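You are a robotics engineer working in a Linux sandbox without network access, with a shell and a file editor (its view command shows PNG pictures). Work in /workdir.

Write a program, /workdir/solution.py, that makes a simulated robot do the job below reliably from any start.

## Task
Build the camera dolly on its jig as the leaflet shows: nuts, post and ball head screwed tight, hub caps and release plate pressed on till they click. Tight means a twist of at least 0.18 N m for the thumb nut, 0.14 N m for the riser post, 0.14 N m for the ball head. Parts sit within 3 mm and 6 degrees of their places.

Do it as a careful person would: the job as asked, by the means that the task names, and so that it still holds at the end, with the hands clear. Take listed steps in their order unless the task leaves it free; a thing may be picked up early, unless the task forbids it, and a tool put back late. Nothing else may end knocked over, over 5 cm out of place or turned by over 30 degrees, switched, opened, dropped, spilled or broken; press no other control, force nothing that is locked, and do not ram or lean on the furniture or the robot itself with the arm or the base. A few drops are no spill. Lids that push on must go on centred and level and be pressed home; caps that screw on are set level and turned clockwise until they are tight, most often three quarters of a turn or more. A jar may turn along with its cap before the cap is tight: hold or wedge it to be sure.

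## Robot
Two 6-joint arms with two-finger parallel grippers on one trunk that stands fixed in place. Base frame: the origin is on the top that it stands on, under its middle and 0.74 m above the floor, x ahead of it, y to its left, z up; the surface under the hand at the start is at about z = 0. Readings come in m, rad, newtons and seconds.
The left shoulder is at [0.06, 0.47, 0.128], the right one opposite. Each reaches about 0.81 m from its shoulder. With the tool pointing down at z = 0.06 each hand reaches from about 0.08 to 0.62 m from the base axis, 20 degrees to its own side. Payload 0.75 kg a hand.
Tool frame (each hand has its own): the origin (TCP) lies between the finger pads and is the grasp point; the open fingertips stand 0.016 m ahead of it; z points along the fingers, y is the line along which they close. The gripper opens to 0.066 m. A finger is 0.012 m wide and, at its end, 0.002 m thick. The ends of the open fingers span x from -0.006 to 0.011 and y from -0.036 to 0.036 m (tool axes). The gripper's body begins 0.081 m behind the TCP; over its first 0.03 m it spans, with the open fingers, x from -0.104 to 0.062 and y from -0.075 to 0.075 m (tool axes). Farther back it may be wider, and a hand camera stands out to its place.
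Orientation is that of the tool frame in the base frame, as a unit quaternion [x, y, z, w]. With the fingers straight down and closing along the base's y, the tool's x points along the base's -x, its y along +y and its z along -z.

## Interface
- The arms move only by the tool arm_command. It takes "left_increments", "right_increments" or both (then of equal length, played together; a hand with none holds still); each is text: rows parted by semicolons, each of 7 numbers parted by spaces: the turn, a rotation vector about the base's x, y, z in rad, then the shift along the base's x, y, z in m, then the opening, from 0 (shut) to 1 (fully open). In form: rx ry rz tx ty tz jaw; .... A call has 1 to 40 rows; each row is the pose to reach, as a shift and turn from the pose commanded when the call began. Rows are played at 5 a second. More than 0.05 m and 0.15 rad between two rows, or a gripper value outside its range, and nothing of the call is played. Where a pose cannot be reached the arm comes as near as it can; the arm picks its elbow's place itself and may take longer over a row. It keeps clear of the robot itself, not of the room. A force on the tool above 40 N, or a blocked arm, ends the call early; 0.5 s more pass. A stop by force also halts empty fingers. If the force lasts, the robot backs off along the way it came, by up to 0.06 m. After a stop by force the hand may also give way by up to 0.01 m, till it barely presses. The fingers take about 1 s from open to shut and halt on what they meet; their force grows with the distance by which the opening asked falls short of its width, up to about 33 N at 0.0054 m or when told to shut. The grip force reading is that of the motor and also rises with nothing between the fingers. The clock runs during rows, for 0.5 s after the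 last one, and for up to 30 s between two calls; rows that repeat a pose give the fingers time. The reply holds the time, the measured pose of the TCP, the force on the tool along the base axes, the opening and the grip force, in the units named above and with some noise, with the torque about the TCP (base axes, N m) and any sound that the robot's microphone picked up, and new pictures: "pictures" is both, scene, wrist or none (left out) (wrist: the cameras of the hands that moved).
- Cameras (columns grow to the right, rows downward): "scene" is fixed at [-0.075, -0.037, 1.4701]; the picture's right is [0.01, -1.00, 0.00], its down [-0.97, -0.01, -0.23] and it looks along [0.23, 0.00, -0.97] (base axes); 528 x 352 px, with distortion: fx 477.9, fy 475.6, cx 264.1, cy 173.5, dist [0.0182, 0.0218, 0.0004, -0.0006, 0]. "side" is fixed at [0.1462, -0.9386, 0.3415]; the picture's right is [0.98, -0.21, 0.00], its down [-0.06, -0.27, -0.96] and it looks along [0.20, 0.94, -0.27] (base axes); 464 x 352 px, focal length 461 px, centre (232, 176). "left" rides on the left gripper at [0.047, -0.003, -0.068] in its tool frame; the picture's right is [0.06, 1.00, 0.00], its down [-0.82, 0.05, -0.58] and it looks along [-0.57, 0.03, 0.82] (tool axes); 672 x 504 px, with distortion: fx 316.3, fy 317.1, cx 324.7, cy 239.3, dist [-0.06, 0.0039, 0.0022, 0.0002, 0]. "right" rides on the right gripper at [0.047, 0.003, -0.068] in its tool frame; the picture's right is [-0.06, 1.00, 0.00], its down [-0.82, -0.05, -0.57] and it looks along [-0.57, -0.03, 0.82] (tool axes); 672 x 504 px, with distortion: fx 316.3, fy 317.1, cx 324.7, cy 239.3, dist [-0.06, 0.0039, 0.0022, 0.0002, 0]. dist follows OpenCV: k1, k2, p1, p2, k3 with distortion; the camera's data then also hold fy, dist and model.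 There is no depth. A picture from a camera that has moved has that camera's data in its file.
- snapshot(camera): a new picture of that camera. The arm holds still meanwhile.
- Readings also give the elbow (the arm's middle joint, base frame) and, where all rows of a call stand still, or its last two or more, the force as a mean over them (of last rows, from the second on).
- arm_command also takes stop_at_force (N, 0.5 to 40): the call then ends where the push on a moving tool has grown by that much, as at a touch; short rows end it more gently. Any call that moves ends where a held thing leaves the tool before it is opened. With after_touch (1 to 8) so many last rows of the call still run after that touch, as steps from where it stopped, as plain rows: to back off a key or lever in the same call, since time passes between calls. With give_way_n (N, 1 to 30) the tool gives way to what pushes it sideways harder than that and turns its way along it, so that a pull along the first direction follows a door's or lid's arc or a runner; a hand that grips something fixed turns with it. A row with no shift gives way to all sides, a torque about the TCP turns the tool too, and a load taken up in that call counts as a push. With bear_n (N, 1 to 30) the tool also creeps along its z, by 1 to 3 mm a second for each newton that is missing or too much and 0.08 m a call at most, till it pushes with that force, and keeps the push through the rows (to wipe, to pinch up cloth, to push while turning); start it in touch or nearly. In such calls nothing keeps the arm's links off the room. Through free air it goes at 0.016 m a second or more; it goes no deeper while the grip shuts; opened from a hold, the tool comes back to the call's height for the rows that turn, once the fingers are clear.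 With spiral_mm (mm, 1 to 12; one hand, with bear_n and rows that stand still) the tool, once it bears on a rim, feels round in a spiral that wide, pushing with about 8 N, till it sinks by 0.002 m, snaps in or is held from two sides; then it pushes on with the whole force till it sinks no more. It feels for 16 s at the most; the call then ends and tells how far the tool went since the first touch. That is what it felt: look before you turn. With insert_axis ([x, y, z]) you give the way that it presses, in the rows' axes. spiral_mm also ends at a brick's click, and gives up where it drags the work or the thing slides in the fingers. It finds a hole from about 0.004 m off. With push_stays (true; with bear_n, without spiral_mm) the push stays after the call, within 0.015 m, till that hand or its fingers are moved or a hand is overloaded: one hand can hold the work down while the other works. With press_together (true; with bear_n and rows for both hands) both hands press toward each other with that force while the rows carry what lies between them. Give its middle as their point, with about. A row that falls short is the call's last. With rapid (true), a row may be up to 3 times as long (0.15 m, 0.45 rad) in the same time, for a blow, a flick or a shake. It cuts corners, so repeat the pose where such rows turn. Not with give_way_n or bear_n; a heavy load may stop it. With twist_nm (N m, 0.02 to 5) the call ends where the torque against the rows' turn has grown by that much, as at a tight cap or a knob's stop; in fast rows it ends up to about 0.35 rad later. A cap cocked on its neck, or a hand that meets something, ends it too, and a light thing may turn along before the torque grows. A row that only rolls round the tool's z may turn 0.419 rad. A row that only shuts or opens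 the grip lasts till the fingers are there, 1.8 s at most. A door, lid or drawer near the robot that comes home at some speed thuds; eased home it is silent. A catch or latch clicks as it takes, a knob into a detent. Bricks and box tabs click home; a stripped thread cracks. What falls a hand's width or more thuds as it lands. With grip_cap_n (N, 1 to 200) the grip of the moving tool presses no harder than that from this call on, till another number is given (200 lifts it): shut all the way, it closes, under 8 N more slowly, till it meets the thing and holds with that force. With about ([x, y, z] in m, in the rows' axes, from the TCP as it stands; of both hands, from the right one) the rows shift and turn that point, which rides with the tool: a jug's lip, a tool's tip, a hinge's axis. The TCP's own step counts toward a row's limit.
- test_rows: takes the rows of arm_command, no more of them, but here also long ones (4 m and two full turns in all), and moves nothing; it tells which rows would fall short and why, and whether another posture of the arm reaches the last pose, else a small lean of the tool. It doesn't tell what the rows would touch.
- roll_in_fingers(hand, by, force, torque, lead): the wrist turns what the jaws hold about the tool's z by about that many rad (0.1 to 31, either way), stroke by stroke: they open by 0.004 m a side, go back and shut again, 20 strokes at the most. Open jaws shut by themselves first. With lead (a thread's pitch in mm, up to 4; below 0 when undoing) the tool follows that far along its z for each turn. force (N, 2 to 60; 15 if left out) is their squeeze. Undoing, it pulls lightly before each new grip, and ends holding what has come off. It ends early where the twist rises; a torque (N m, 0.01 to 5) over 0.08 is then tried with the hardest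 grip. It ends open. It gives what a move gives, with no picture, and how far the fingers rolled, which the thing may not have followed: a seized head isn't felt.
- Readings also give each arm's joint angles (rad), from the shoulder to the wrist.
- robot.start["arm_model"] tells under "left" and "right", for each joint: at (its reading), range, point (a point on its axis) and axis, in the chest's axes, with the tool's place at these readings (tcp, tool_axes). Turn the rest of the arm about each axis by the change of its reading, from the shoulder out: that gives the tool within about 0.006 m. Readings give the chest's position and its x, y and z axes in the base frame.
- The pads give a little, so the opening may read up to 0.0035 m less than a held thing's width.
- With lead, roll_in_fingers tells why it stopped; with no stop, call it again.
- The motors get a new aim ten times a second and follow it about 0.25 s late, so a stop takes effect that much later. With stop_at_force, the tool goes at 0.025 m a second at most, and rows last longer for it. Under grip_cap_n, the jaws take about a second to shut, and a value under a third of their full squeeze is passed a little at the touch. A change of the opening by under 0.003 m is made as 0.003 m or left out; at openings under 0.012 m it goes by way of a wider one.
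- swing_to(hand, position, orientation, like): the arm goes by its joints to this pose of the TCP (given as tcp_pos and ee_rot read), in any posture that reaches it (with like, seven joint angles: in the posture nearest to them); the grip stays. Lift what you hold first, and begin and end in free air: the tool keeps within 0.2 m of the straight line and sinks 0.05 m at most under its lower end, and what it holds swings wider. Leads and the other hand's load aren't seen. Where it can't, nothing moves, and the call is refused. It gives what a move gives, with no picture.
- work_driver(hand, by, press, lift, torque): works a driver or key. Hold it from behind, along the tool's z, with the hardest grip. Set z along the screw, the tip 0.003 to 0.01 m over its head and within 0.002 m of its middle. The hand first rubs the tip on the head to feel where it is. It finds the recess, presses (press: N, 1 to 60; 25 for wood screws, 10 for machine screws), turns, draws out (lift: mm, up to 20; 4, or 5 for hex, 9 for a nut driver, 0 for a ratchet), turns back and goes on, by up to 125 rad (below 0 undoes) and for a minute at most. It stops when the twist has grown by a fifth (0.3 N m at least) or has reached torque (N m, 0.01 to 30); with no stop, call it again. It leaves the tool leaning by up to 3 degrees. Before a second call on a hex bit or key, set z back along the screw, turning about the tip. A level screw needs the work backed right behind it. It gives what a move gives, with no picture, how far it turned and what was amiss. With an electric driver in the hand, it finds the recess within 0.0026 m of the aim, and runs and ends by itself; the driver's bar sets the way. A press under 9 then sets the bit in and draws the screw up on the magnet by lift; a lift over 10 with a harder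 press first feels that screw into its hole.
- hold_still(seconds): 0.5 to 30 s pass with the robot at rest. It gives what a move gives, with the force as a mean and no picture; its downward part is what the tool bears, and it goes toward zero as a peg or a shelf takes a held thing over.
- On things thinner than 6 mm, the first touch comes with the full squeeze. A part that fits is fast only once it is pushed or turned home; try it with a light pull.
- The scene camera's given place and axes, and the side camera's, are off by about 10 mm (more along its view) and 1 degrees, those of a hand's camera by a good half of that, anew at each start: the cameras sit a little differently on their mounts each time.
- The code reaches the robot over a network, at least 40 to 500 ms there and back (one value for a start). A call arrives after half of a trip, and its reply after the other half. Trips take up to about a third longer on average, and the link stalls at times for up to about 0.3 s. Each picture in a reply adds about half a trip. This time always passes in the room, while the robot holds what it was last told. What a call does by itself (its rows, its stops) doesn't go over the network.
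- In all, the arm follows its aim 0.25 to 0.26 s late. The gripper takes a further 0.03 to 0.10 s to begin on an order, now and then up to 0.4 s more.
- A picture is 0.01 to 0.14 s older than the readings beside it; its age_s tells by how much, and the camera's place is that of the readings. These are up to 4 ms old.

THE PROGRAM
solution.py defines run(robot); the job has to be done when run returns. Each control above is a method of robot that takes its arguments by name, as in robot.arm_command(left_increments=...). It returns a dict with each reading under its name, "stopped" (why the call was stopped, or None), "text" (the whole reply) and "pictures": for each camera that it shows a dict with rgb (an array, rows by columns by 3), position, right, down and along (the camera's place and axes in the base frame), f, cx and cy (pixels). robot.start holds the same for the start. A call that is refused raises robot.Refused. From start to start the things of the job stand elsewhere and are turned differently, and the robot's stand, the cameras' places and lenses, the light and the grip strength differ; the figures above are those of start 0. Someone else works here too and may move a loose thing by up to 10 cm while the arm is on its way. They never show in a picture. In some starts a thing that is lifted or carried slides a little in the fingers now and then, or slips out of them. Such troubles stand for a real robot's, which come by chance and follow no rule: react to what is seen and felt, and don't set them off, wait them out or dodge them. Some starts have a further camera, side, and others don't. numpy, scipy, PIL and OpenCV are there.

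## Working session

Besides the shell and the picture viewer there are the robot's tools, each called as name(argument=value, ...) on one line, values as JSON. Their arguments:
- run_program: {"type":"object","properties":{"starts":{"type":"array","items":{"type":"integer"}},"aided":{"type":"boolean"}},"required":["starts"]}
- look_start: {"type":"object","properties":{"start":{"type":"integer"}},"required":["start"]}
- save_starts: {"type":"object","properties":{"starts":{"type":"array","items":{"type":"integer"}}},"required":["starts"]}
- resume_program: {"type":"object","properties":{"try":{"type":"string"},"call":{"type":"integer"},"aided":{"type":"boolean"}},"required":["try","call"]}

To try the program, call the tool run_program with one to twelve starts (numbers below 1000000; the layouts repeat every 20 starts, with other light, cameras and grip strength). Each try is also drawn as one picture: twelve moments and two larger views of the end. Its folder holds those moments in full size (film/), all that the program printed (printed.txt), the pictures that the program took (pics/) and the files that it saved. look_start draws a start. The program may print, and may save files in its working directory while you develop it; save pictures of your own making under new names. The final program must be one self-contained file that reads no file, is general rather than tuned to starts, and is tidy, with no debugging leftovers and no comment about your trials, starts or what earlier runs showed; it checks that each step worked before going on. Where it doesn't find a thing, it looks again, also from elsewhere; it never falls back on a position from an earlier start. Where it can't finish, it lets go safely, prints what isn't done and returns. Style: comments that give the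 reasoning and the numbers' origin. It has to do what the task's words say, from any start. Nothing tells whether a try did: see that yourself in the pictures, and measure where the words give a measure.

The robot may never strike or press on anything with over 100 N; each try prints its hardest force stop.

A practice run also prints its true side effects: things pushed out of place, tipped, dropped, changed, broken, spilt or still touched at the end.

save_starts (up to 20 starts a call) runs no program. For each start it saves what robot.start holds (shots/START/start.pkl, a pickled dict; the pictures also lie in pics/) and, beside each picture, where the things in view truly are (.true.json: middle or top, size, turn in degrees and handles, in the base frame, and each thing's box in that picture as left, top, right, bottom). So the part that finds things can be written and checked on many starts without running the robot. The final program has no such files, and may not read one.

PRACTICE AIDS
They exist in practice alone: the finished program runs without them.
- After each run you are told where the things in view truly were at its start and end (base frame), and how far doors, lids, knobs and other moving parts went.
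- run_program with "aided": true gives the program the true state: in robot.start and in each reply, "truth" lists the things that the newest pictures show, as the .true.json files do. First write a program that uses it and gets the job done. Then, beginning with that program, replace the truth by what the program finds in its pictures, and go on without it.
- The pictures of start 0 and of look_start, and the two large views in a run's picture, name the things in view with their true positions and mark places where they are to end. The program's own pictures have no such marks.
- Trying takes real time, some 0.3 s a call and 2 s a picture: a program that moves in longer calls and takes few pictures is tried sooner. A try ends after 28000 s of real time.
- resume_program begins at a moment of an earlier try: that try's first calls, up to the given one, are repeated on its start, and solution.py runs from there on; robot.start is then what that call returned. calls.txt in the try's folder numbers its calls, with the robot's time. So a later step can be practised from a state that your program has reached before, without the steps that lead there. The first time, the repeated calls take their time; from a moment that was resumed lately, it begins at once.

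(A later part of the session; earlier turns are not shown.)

View /workdir/v/a.png

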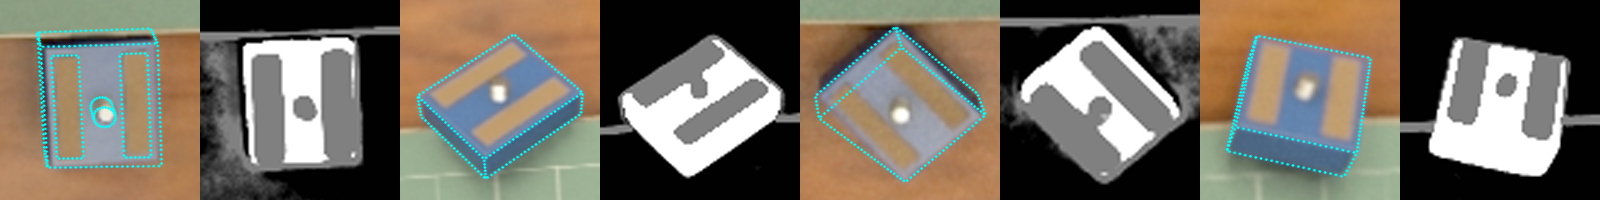

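```bash
cd /workdir; ls; ls src dev; wc -l src/*; cat src/a_head.py src/b_view.py
```

```text
dev
pics
runs
shots
solution.py
src
start0
v
dev:
F.pkl
V6.pkl
__pycache__
_all.py
c1.py
c2.py
c3.py
c4.py
c5.py
cam.py
e1.py
e2.py
e3.py
e4.py
e5.py
f1.py
f2.py
grid.py
kin.py
lib.py
m1.py
m2.py
m3.py
m4.py
m5.py
os.sh
p1.py
p2.py
p3.py
rec.py
shape0.py
sim.py
t1.py
t2.py
t3.py
xp.py

src:
a_head.py
b_view.py
c_shape.py
d_fit.py
e_arm.py
f_kind.py
g_scene.py
   85 src/a_head.py
  173 src/b_view.py
  149 src/c_shape.py
  135 src/d_fit.py
  307 src/e_arm.py
  107 src/f_kind.py
  352 src/g_scene.py
 1308 total
"""Builds the camera dolly."""
import collections
import itertools

import cv2
import numpy as np
from scipy.spatial import ConvexHull
from scipy.spatial.transform import Rotation

cv2.setNumThreads(1)
MM = 1e-3
DEG = np.pi / 180
EX, EY, EZ = np.eye(3)


# ---------------------------------------------------------------------------------------------
# Poses (4 x 4 matrices)
# ---------------------------------------------------------------------------------------------

def rot(v):
    """The rotation matrix of a rotation vector."""
    return cv2.Rodrigues(np.array(v, float))[0]


def rotvec(R):
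    return Rotation.from_matrix(R).as_rotvec()


def pose(R=np.eye(3), p=(0, 0, 0)):
    T = np.eye(4)
    T[:3, :3], T[:3, 3] = R, p
    return T


def inv(T):
    return pose(T[:3, :3].T, -T[:3, :3].T @ T[:3, 3])


def carry(T, points):
    return np.asarray(points, float) @ T[:3, :3].T + T[:3, 3]


def shifted(T, by):
    return pose(T[:3, :3], T[:3, 3] + by)


def nudged(T, step):
    """T shifted by step[:3] and turned about its own origin by step[3:], in the outer axes."""
    return pose(rot(step[3:]) @ T[:3, :3], T[:3, 3] + step[:3])


def gap(A, B):
    """The step that nudges B onto A."""
    return np.concatenate([A[:3, 3] - B[:3, 3], rotvec(A[:3, :3] @ B[:3, :3].T)])


def norm(v):
    return float(np.sqrt(np.dot(v, v)))


def unit(v):
    return np.asarray(v, float) / (norm(v) + 1e-12)


def angle(a, b):
    return float(np.arccos(np.clip(unit(a) @ unit(b), -1, 1)))


def skew(v):
    return np.array([[0, -v[2], v[1]], [v[2], 0, -v[0]], [-v[1], v[0], 0]])


def axes(z, y):
    """The rotation with that z axis whose y axis comes nearest to y."""
    z = unit(z)
    y = unit(y - z * (z @ y))
    return np.array([skew(y) @ z, y, z]).T


def turn_onto(a, b):
    """The least rotation that takes direction a to direction b."""
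    return rot(unit(skew(a) @ b) * angle(a, b))


DOWN = axes(-EZ, EY)


# ---------------------------------------------------------------------------------------------
# Pictures, and the cutting mat as a ruler
# ---------------------------------------------------------------------------------------------
# All work is done in the mat's frame: origin on the bench under the mat's middle, x away from
# the robot, y to its left.

MAT_Z = 11 * MM
MAT_HALF = np.array([143, 399]) * MM
# The printed lines, measured with the hand cameras. Those across the mat's length lie up to
# 0.4 mm off an even pitch, in a pattern that repeats after five lines.
PITCH = np.array([19.73, 19.91]) * MM
LINES = [(np.arange(14) - 6.5) * PITCH[0],
         np.arange(-19, 20) * PITCH[1] + np.resize([.15, -.36, 0, .31, -.16], 39) * MM]
BOLDNESS = np.array([6, 1.3, 7.4, 2.9, 8.2])
MAT_RGB = np.array([100, 122, 90.])     # every camera's colours are scaled to show the mat so


def greenish(rgb):
    r, g, b = np.moveaxis(rgb.astype(np.float32) + 2, -1, 0)
    return (g > 1.08 * r) & (g > 1.15 * b) & (g > 30)


def colour_gain(rgb):
    """Gains that undo a camera's cast, from a picture whose greenest seventh is mat."""
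    px = cv2.GaussianBlur(rgb, (0, 0), 2).reshape(-1, 3).astype(float) + 1
    px = px[px[:, 1] > 60]
    green = np.minimum(px[:, 1] / np.sqrt(px[:, 0] * px[:, 2]), 1.15 * px[:, 1] / px[:, 0])
    return MAT_RGB / np.median(px[green > np.percentile(green, 85)], 0)


class View:
    """A picture with its lens and, in T, the camera's pose (x right, y down, z along)."""

    def __init__(self, picture, gain):
        self.rgb = np.clip(picture['rgb'] * gain, 0, 255).astype(np.uint8)
        self.smooth = cv2.GaussianBlur(self.rgb, (0, 0), 0.7)
        self.f = picture['f']
        self.K = np.array([[self.f, 0, picture['cx']],
                           [0, picture.get('fy', self.f), picture['cy']], [0, 0, 1]])
        self.dist = np.array(picture.get('dist', np.zeros(5)), float)
        self.T = np.eye(4)

    def project(self, points):
        """Pixels of points; those behind the lens or far beside it land outside the picture."""
        P = (points - self.T[:3, 3]) @ self.T[:3, :3]
        depth = np.maximum(P[..., 2], np.maximum(np.hypot(P[..., 0], P[..., 1]) / 2, 1e-6))
        x, y = P[..., 0] / depth, P[..., 1] / depth
        r2 = x * x + y * y
        k1, k2, p1, p2, k3 = self.dist
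        g = 1 + r2 * (k1 + r2 * (k2 + r2 * k3))
        xy = np.stack([x * g + 2 * p1 * x * y + p2 * (r2 + 2 * x * x),
                       y * g + p1 * (r2 + 2 * y * y) + 2 * p2 * x * y], -1)
        return xy * self.K.diagonal()[:2] + self.K[:2, 2]

    def rays(self, pixels):
        """Directions of pixels in the camera's axes."""
        xy = cv2.undistortPointsIter(np.asarray(pixels, float).reshape(-1, 1, 2), self.K,
                                     self.dist, None, None, (3, 15, 1e-7)).reshape(-1, 2)
        return np.c_[xy, np.ones(len(xy))]

    def on_level(self, pixels, z):
        """Where the pixels' rays meet the level z (rays that don't sink end far away)."""
        d = self.rays(pixels) @ self.T[:3, :3].T
        return self.T[:3, 3] + d * ((z - self.T[2, 3]) / np.minimum(d[:, 2], -1e-3))[:, None]

    def grid_points(self):
        """Rays of points on thin bright lines over green, the normals of the planes that these
        lines span with the lens, and the lines' boldness."""
        ground = cv2.morphologyEx(self.smooth, cv2.MORPH_OPEN, np.ones((7, 7), np.uint8))
        ok = cv2.erode(greenish(ground).astype(np.uint8), np.ones((7, 7), np.uint8),
                       borderValue=0) > 0
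        g = np.log(cv2.GaussianBlur(self.rgb.astype(np.float32).mean(2), (0, 0), 1.2) + 8)
        gx, gy = cv2.Sobel(g, -1, 1, 0) / 8, cv2.Sobel(g, -1, 0, 1) / 8
        xx, yy, xy = (cv2.Sobel(g, -1, i, j) / 4 for i, j in ((2, 0), (0, 2), (1, 1)))
        a, b, c = (cv2.GaussianBlur(m, (0, 0), 2) for m in
                   (xx * xx - yy * yy, 2 * xy * (xx + yy), xx * xx + yy * yy + 2 * xy * xy))
        bend = (xx + yy) / 2 - np.hypot((xx - yy) / 2, xy)
        # A line curves the brightness one way only; crossings and grain do so both ways.
        at = np.nonzero(ok & (bend < -0.008) & (np.hypot(a, b) > 0.75 * c))
        across = np.arctan2(b[at], a[at]) / 2
        n = np.c_[np.cos(across), np.sin(across)]
        to_crest = -n * ((gx[at] * n[:, 0] + gy[at] * n[:, 1]) / bend[at])[:, None]
        keep = np.flatnonzero(np.abs(to_crest).max(1, initial=0) <= 0.6)
        if len(keep) < 80:
            return None
        keep = keep[::1 + len(keep) // 3000]
        pixels = np.c_[at[1], at[0]][keep] + to_crest[keep]
        rays = self.rays(pixels)
        planes = np.cross(rays, self.rays(pixels + n[keep, ::-1] * [-1, 1]))
        return rays, planes / np.linalg.norm(planes, axis=1)[:, None], -bend[at][keep]

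    def lock_on_grid(self, rays, planes):
        """Brings a pose that is some degrees off onto the grid, up to whole cells: first on a
        small patch, where a wrong tilt does little harm, then on more and more of it."""
        for width in (0.15, 0.08, 0.04):
            N = planes @ self.T[:3, :3].T
            axis = (np.abs(N[:, 0]) <= np.abs(N[:, 1])).astype(int)    # what each line measures
            r, J = np.where(axis == 0, N[:, 1], N[:, 0]), np.where(axis == 0, N[:, 0], -N[:, 1])
            w = 1 / (1 + (r / width) ** 2) ** 2
            self.T = nudged(self.T, [0, 0, 0, 0, 0, -(w * J) @ r / ((w * J) @ J)])
        D = rays @ self.T[:3, :3].T
        u = D[:, :2] / np.maximum(-D[:, 2:], 0.1)
        heights = self.T[2, 3] - MAT_Z + np.arange(-30, 30, 1.5) * MM
        apart = np.linalg.norm(u - u[::len(u) // 60, None], axis=2) * heights.mean()
        apart = apart[(apart < 0.05).sum(1).argmax()]
        # At the right height, the lines' distances from the lens all have the same phase.
        waves = np.exp(2j * np.pi * np.outer(heights, (u / PITCH)[np.arange(len(u)), axis])
                       - (apart / 0.04) ** 2)
        sums = np.stack([waves[:, axis == k].sum(1) for k in (0, 1)], 1)
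        best = np.abs(sums).sum(1).argmax()
        xy = (np.array([0.5, 0]) - np.angle(sums[best]) / 2 / np.pi) * PITCH
        xy += np.round((self.T[:2, 3] - xy) / PITCH) * PITCH
        self.T = pose(self.T[:3, :3], [*xy, heights[best] + MAT_Z])
        for radius in (0.04, 0.06, 0.09, 0.14, 0.22, 1):
            near = apart < radius
            fitted = self.fit_grid(rays[near], planes[near], np.diag([4e-4] * 3 + [2e-3] * 3), 9)
        return fitted is not None

    def pick_cell(self, rays, planes, boldness, expected, cov):
        """Shifts the pose by the whole cells that best agree with the expected pose, with the
        mat's outline and with its pattern of bold and faint lines. Returns if that was clear."""
        cells = np.arange(-9, 10)
        small = cv2.medianBlur(self.rgb, 7)[::4, ::4]
        rows, cols = np.indices(small.shape[:2])
        P = self.on_level(4 * np.c_[cols.ravel(), rows.ravel()], MAT_Z)
        red, green = (small[..., k].ravel().astype(float) for k in (0, 1))
        vote = greenish(small).ravel() - 0.7 * ((red > 1.5 * green) & (red > 25) & (red < 170))
        inside = [np.abs(P[:, k] + cells[:, None] * PITCH[k]) < MAT_HALF[k] for k in (0, 1)]
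        score = (inside[0] * vote) @ inside[1].T / 10
        N, D = planes @ self.T[:3, :3].T, rays @ self.T[:3, :3].T
        across = (np.abs(N[:, 0]) <= np.abs(N[:, 1])) & (D[:, 2] < -0.3)
        y = self.T[1, 3] + (D[across, 1] * (MAT_Z - self.T[2, 3]) / D[across, 2])
        line = np.round(y / PITCH[1]).astype(int) + 19
        if len(np.unique(line)) > 5:
            score += [20 * np.corrcoef(boldness[across], BOLDNESS[(line + k) % 5])[0, 1]
                      for k in cells]
        shifts = np.stack(np.meshgrid(cells, cells, indexing='ij'), -1) * PITCH
        miss = gap(self.T, expected) + np.pad(shifts, ((0, 0), (0, 0), (0, 4)))
        score -= (miss @ np.linalg.inv(cov) * miss).sum(-1) / 2
        self.T = shifted(self.T, [*shifts.reshape(-1, 2)[score.argmax()], 0])
        return score.max() - np.sort(score.ravel())[-2] > 8

    def fit_grid(self, rays, planes, prior_cov, spare=0):
        """Refines the pose on the lines. Returns what they alone tell of it (an information
        matrix), or None with the pose as it was if they don't agree with it. While the cell is
        in doubt, spare lines are allowed for beyond the printed ones."""
        start, prior, i = self.T, np.linalg.inv(prior_cov), np.arange(len(rays))
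        N = planes @ start[:3, :3].T
        axis = (np.abs(N[:, 0]) <= np.abs(N[:, 1])).astype(int)
        T = start
        for width in (8, 5, 3, 2, 1.2, 0.7, 0.5, 0.5):      # pixels
            D = rays @ T[:3, :3].T
            D[:, 2] = np.minimum(D[:, 2], -0.05)
            depth = (MAT_Z - T[2, 3]) / D[:, 2]
            P = T[:3, 3] + D * depth[:, None]
            off = []
            for k, lines in enumerate(LINES):
                n = np.clip(np.round((P[:, k] - lines[0]) / PITCH[k]), -spare,
                            len(lines) - 1 + spare).astype(int)
                off.append(P[:, k] - (lines[0] + n * PITCH[k] if spare else lines[n]))
            g = np.eye(3)[axis] - np.outer(D[i, axis] / D[:, 2], EZ)
            scale = self.f / (depth * np.linalg.norm((g @ T[:3, :3])[:, :2], axis=1))
            r = np.where(axis == 0, *off) * scale
            J = np.c_[g, np.cross(P - T[:3, 3], g)] * scale[:, None]
            w = 1 / (1 + (r / width) ** 2) ** 2 / max(width, 1) ** 2
            info = J.T @ (J * w[:, None])
            T = nudged(T, np.linalg.solve(info + prior, prior @ gap(start, T) - J.T @ (w * r)))
        if (np.abs(r) < (1.3 if spare else 0.7)).mean() < 0.6:
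            return None
        self.T = T
        return info
```

```bash
cd /workdir; cat src/c_shape.py src/d_fit.py
```

```text
# ---------------------------------------------------------------------------------------------
# Shapes, as unions of convex solids. Sizes are in mm, measured with the hand cameras.
# ---------------------------------------------------------------------------------------------

def block(*spans):
    """A box's corners; a span is (from, to) or a width about the middle."""
    return np.array(list(itertools.product(*[s if np.ndim(s) else (-s / 2, s / 2)
                                             for s in spans]))) * MM


def rod(*rings, axis=2, at=(0, 0, 0)):
    """A turned solid's corners, from rings of (diameter, place along the axis)."""
    a = np.arange(24) * np.pi / 12
    points = [np.c_[d / 2 * np.cos(a), d / 2 * np.sin(a), np.full(24, z)] for d, z in rings]
    return (np.roll(np.concatenate(points), axis - 2, 1) + at) * MM


class Shape:
    """marks are outlines drawn on its faces (holes, pads), each with that face's normal."""

    def __init__(self, *solids, marks=(), spacing=1.6 * MM):
        self.solids, self.corners, self.faces = solids, np.concatenate(solids), []
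        edges = [(a, b, n, n) for ring, n in marks for a, b in zip(ring, np.roll(ring, 1, 0))]
        for points in solids:
            hull = ConvexHull(points)
            self.faces.append(np.unique(hull.equations.round(7), axis=0))
            for i, j in np.argwhere(hull.neighbors > np.arange(hull.nsimplex)[:, None]):
                n, m = hull.equations[[i, hull.neighbors[i, j]], :3]
                if n @ m < 0.9999:
                    edges.append((*points[np.delete(hull.simplices[i], j)], n, m))
        samples = []
        for a, b, n, m in edges:
            count = int(norm(b - a) / spacing) + 1
            samples += [(a + (b - a) * (k + 0.5) / count, (b - a) / count, n, m)
                        for k in range(count)]
        # Points along the edges, the stretch that each stands for, and the faces that meet there.
        self.points, self.stretch, self.n, self.m = np.array(samples).transpose(1, 0, 2)
        cosine = (self.n * self.m).sum(1)
        self.sharp = (cosine < 0.87) | (cosine > 0.99999)
        self.probes = np.r_[self.corners, self.points[self.sharp][::2]]
        self.low, self.high = self.corners.min(0), self.corners.max(0)
        self.middle = (self.low + self.high) / 2
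        self.radius = np.linalg.norm(self.corners - self.middle, axis=1).max()

    def distance(self, points):
        """How far points lie outside, at least."""
        return np.min([(points @ f[:, :3].T + f[:, 3]).max(-1) for f in self.faces], 0)

    def hides(self, points, eye):
        hidden = np.zeros(len(points), bool)
        for f in self.faces:
            a, b = points @ f[:, :3].T + f[:, 3] + 1e-4, f[:, :3] @ eye + f[:, 3] + 1e-4
            t = a / (a - b + 1e-15)
            hidden |= (np.where(a > b, t, 0).max(1, initial=0)
                       < np.where(a > b, 1, t).min(1, initial=1))
        return hidden

    def contour(self, eye):
        """Which edge points show from there, and for those on an outline the way out of it."""
        ray = eye - self.points
        one, other = (ray * self.n).sum(1) > 0, (ray * self.m).sum(1) > 0
        i = np.flatnonzero((one != other) | (one & self.sharp))
        i = i[~self.hides(self.points[i], eye)]
        return i, (self.n + self.m)[i] * (one != other)[i, None]


def clearance(a, A, b, B, enough):
    """The gap between shape a at pose A and shape b at B, as far as it is less than enough."""
    for one, other, T in ((a, b, inv(B) @ A), (b, a, inv(A) @ B)):
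        P = carry(T, one.probes)
        P = P[np.all((P > other.low - enough) & (P < other.high + enough), axis=1)]
        if len(P):
            enough = min(enough, other.distance(P).min())
    return enough


def ground(points, beyond=0.0):
    """The height of mat or bench under points."""
    return MAT_Z * np.all(np.abs(points[..., :2]) < MAT_HALF + beyond, axis=-1)


def rested(shape, T):
    """T raised or lowered until the shape stands on mat or bench."""
    P = carry(T, shape.probes)
    return shifted(T, EZ * (ground(P, -1 * MM) - P[:, 2]).max())


# A part's z axis points back along the way that it goes on, from the face that leads.
AXLE = Shape(block(70, 22, (0, 16)),
             *[rod((8, 35 * s), (8, 66.3 * s), (6, 67.3 * s), axis=0, at=(0, 0, 8))
               for s in (1, -1)], marks=[(rod((7, 16)), EZ), (rod((7, 0)), -EZ)])
NUT = Shape(rod((26, 4), (28, 5), (28, 13), (26, 14)), rod((15, 0), (15, 4)),
            marks=[(rod((6.6, 14)), EZ), (rod((6.6, 0)), -EZ)])
WHEEL = Shape(rod((46, 0), (52, 3), (52, 19), (46, 22)),
              marks=[(rod((d, z)), n) for d in (8.2, 22) for z, n in ((0, -EZ), (22, EZ))])
CAP = Shape(rod((16.3, 0), (16.3, 14), (12.5, 16)), marks=[(rod((8, 0)), -EZ)])
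POST = Shape(rod((24.8, 0), (24.8, 36)), rod((9.5, 36), (9.5, 44)), marks=[(rod((9.5, 0)), -EZ)])
HEAD = Shape(rod((34.2, 0), (34.2, 33), (26, 36)), rod((23, 36), (17, 40), (10, 42.5)),
             rod((10, 42), (10, 46.7)), block(46.7, 43.4, (46.7, 52.5)),
             *[block(32, (17.8 * s, 21.2 * s), (52.5, 56.5)) for s in (1, -1)],
             *[block((20.8 * s, 23.3 * s), 15, (52.5, 55.3)) for s in (1, -1)],
             marks=[(rod((9.5, 0)), -EZ)])
PLATE = Shape(block(40, 34, (0, 9)), rod((6.4, 9), (6.4, 14.3)),
              marks=[(block(34, (6 * s, 14 * s), (9, 9))[[0, 2, 6, 4]], EZ) for s in (1, -1)])

# The deck and its jig, in the mat's frame.
STUD_X, CHANNEL_Z, DECK_Z = 68 * MM, 41.5 * MM, 44.5 * MM
DECK = Shape(block(170, 64, (33.5, 41.5)), block(112, 64, (41.5, 44.5)),
             *[block((80 * s, 85 * s), 64, (41.5, 44.5)) for s in (1, -1)],
             *[rod((6, 41.5), (6, 68), (4, 69), at=(68 * s, 0, 0)) for s in (1, -1)],
             rod((9.5, 44.5), (9.5, 53)))
JIG = Shape(block(184, 49, (11, 33.5)),
            *[block(64, (32.7 * s, 38.5 * s), (11, 40.5)) for s in (1, -1)],
            *[block((85.7 * s, 92 * s), 40, (33.5, 40.5)) for s in (1, -1)])
CRADLES = [Shape(*[block((x + near * s, x + (near + 4) * s), (y - 9, y + 9), (11, top))
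                   for s in (1, -1)], spacing=3 * MM)
           for x, near, top in ((5, 17, 18), (-80, 6.5, 14)) for y in (-220, -150, 150, 220)]
# The leaflet is an A3 card that leans back by 29 degrees from its foot, with a prop behind it.
LEAFLET = Shape(np.r_[block((0, 144), 420, (0, 0)), block((144, 144), 420, (260, 260))],
                spacing=8 * MM)
# The robot's mast and the arms' feet, in the base frame.
STAND = Shape(rod((100, 0), (100, 60)), rod((50, 60), (50, 450)),
              *[rod((d, 0), (d, top), at=(60, y, 0)) for y in (470, -470)
                for d, top in ((180, 45), (100, 130))], spacing=15 * MM)


def finger(side):
    """A shut finger in the tool's frame. Only its end is pad; behind that it falls back."""
    def solid(*sections):
        return np.concatenate([block(x, (y[0] * side, y[1] * side), (z, z))
                               for z, x, y in sections])
    return Shape(solid((16, (-3, 9), (0, 2)), (0, (-8.5, 12.5), (1.5, 9.5)),
                       (-22, (-16, 17), (3.5, 20)), (-55, (-27, 22), (6, 30))),
                 solid((-26, (10, 20), (5, 21)), (-40, (10, 30), (5, 29)),
                       (-75, (-22, 24), (5, 31))), spacing=3 * MM)


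FINGERS = {1: finger(1), -1: finger(-1)}
# The fingers' rail, the hand's camera, the housing on the other side, and the wrist.
HAND = Shape(block((-24, 22), 152, (-97, -72)), block((20, 62), 34, (-95, -68)),
             block((-106, -35), 56, (-136, -94)), block((-36, 26), 70, (-200, -97)),
             spacing=7 * MM)
FOREARM = Shape(block(70, 70, (0, 310)), spacing=10 * MM)


def fingers(tool, width):
    return [(FINGERS[s], tool @ pose(p=EY * s * width / 2)) for s in (1, -1)]


# ---------------------------------------------------------------------------------------------
# Fitting a shape to pictures
# ---------------------------------------------------------------------------------------------

def in_sight(view, points, blockers=()):
    """Which points lie in the picture, clear of the fingers and of the (shape, pose) given."""
    pixels = view.project(points)
    seen = np.all((pixels > 3) & (pixels < np.array(view.rgb.shape[1::-1]) - 4), axis=1)
    for shape, T in [*fingers(view.tool, view.width - 0.4 * MM), *blockers]:
        back = inv(T)
        seen[seen] = ~shape.hides(carry(back, points[seen]), carry(back, view.T[:3, 3]))
    return seen


def edge_pull(view, shape, tint, T, reach, blockers):
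    """For each edge point in sight: how many pixels away the likeliest edge in the picture lies,
    that distance's slope by the pose, the edge's strength (0 to 1) and the point's weight."""
    i, outward = shape.contour(carry(inv(T), view.T[:3, 3]))
    P = carry(T, shape.points[i])
    seen = in_sight(view, P, blockers)
    if seen.sum() < 4:
        return np.zeros(0), np.zeros((0, 6)), np.zeros(0), np.zeros(0)
    i, outward, P = i[seen], outward[seen] @ T[:3, :3].T, P[seen]
    at = view.project(P)
    slope = (view.project(P[:, None] + 1e-4 * np.eye(3)) - at[:, None]) * 1e4
    along = np.einsum('ij,ijk->ik', shape.stretch[i] @ T[:3, :3].T, slope)
    length = np.linalg.norm(along, axis=1)
    n = along[:, ::-1] * [-1, 1] / (length[:, None] + 1e-9)
    slope = np.einsum('ijk,ik->ij', slope, n)
    flip = np.where((slope * outward).sum(1) < 0, -1, 1)[:, None]
    n, slope = n * flip, slope * flip
    s = np.arange(-2 * reach - 4, 2 * reach + 5) / 2
    xy = (at[:, None] + n[:, None] * s[:, None]).astype(np.float32)
    line = cv2.remap(view.smooth, xy[..., 0], xy[..., 1], cv2.INTER_LINEAR,
                     borderMode=cv2.BORDER_REPLICATE).astype(np.float32) + 12
    change = line[:, 2:] - line[:, :-2]
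    change = 2 * change - change.mean(2, keepdims=True)     # hue counts double: shadows lack it
    g = np.linalg.norm(change, axis=2) / line.mean((1, 2))[:, None]
    before, g, after = g[:, 2:-4], g[:, 3:-3], g[:, 4:-2]
    strength = g ** 2 / (g ** 2 + 0.12 ** 2) * ((g >= before) & (g > after))
    own = tint(line - 12)
    inner, outer = own[:, :-8], own[:, 8:]
    strength *= 0.2 + 0.8 * np.where(outward.any(1)[:, None], inner, np.maximum(inner, outer))
    best = np.arange(len(i)), (strength * np.exp(-(s[4:-4] / (0.7 * reach)) ** 2)).argmax(1)
    crest = (after - before)[best] / (np.abs(2 * g - before - after)[best] + 1e-6)
    return (s[4:-4][best[1]] + 0.25 * np.clip(crest, -1, 1),
            np.c_[slope, np.cross(P - T[:3, 3], slope)], strength[best], np.minimum(length / 4, 1))


def fit(shape, tint, T, views, cov, reaches=(8, 6, 4, 3, 2, 2), blockers=()):
    """The pose near T (its covariance is cov) at which the shape's edges lie on those in the
    pictures, the share of them that do, and how much edge was in sight."""
    start, prior = T, np.linalg.inv(cov)
    for reach in reaches:
        pulls = [edge_pull(view, shape, tint, T, reach, blockers) for view in views]
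        r, J, strength, weight = (np.concatenate(x) for x in zip(*pulls))
        w = weight * strength / (1 + (r / (0.4 * reach)) ** 2) / (0.4 * reach) ** 2
        T = nudged(T, np.linalg.solve(J.T @ (J * w[:, None]) + prior,
                                      J.T @ (w * r) + prior @ gap(start, T)))
    return T, weight @ (strength * np.exp(-r ** 2 / 2)) / (weight.sum() + 1e-6), weight.sum()


def spread(across, height, tilt, yaw):
    """A pose's covariance, from its standard deviations in mm and degrees."""
    return np.diag(np.r_[np.array([across, across, height]) * MM,
                         np.array([tilt, tilt, yaw]) * DEG] ** 2)


# Tints tell from 0 to 1 how like a part's colour each pixel is. They go by the logarithms of
# red over green and blue over green, which light and shade change little: the mat has about
# (-0.2, -0.3), metal and black things (0.07, -0.15), the bench (0.7, -0.4 to -1.5).

def hues(rgb):
    r, g, b = np.moveaxis(np.asarray(rgb, np.float32) + 4, -1, 0)
    return np.log(r / g), np.log(b / g), g


def above(x, limit, width):
    return np.clip(0.5 + (x - limit) / width, 0, 1)


def silver(rgb):
    a, b, level = hues(rgb)
    return (above(a, -0.05, 0.08) * above(-a, -0.27, 0.1) * above(b, -0.42, 0.1)
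            * above(level, 42, 20))


def black(rgb):
    a, b, level = hues(rgb)
    return above(a, -0.07, 0.1) * above(-a, -0.33, 0.15) * above(-level, -100, 30)


def red(rgb):
    a, b, level = hues(rgb)
    return above(a + 1.5 * b, 0.15, 0.2) * above(a, 0.35, 0.1) * above(a + np.log(level), 4, 0.3)


def orange(rgb):
    a, b, level = hues(rgb)
    return above(a, 0.35, 0.15) * above(-b, 0.5, 0.15) * above(level, 35, 15)


def blue(rgb):
    """The plate is blue. The tan of its pads, like that of glare on the bench, tells nothing."""
    a, b, level = hues(rgb)
    tan = above(a, -0.06, 0.06) * above(-a, -0.45, 0.08) * above(level, 60, 20)
    return np.maximum(above(b - a, -0.03, 0.1) * above(b, -0.07, 0.1), 0.5 * tan)


def silhouette(view, things, size=None, corner=0, scale=1):
    """A mask of what those (shape, pose) cover in the picture, or in a scaled patch of it."""
    mask = np.zeros(size or view.rgb.shape[:2], np.uint8)
    for shape, T in things:
        pixels = np.int32((view.project(carry(T, shape.corners)) - corner) * scale * 16)
        for solid in np.split(pixels, np.cumsum([len(s) for s in shape.solids[:-1]], dtype=int)):
            cv2.fillConvexPoly(mask, cv2.convexHull(solid), 1, shift=4)
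    return mask


def grown(mask, by):
    return cv2.dilate(mask, np.ones((2 * by + 1, 2 * by + 1), np.uint8))


def agreement(view, evidence, shape, T):
    """How much of a shape's silhouette speaks for it, less the like colour just outside it; and
    how much of the silhouette tells either way. Both are in pixels."""
    inside = silhouette(view, [(shape, T)])
    x, y, w, h = cv2.boundingRect(inside)
    patch = np.s_[max(y - 8, 0):y + h + 8, max(x - 8, 0):x + w + 8]
    inside, evidence = inside[patch], evidence[patch]
    rim = grown(inside, 2 + max(w, h) // 30) - grown(inside, 1)
    pro, told = np.maximum(evidence, 0), np.abs(evidence)
    return (pro * inside).sum() - (pro * rim).sum(), (told * inside).sum()
```

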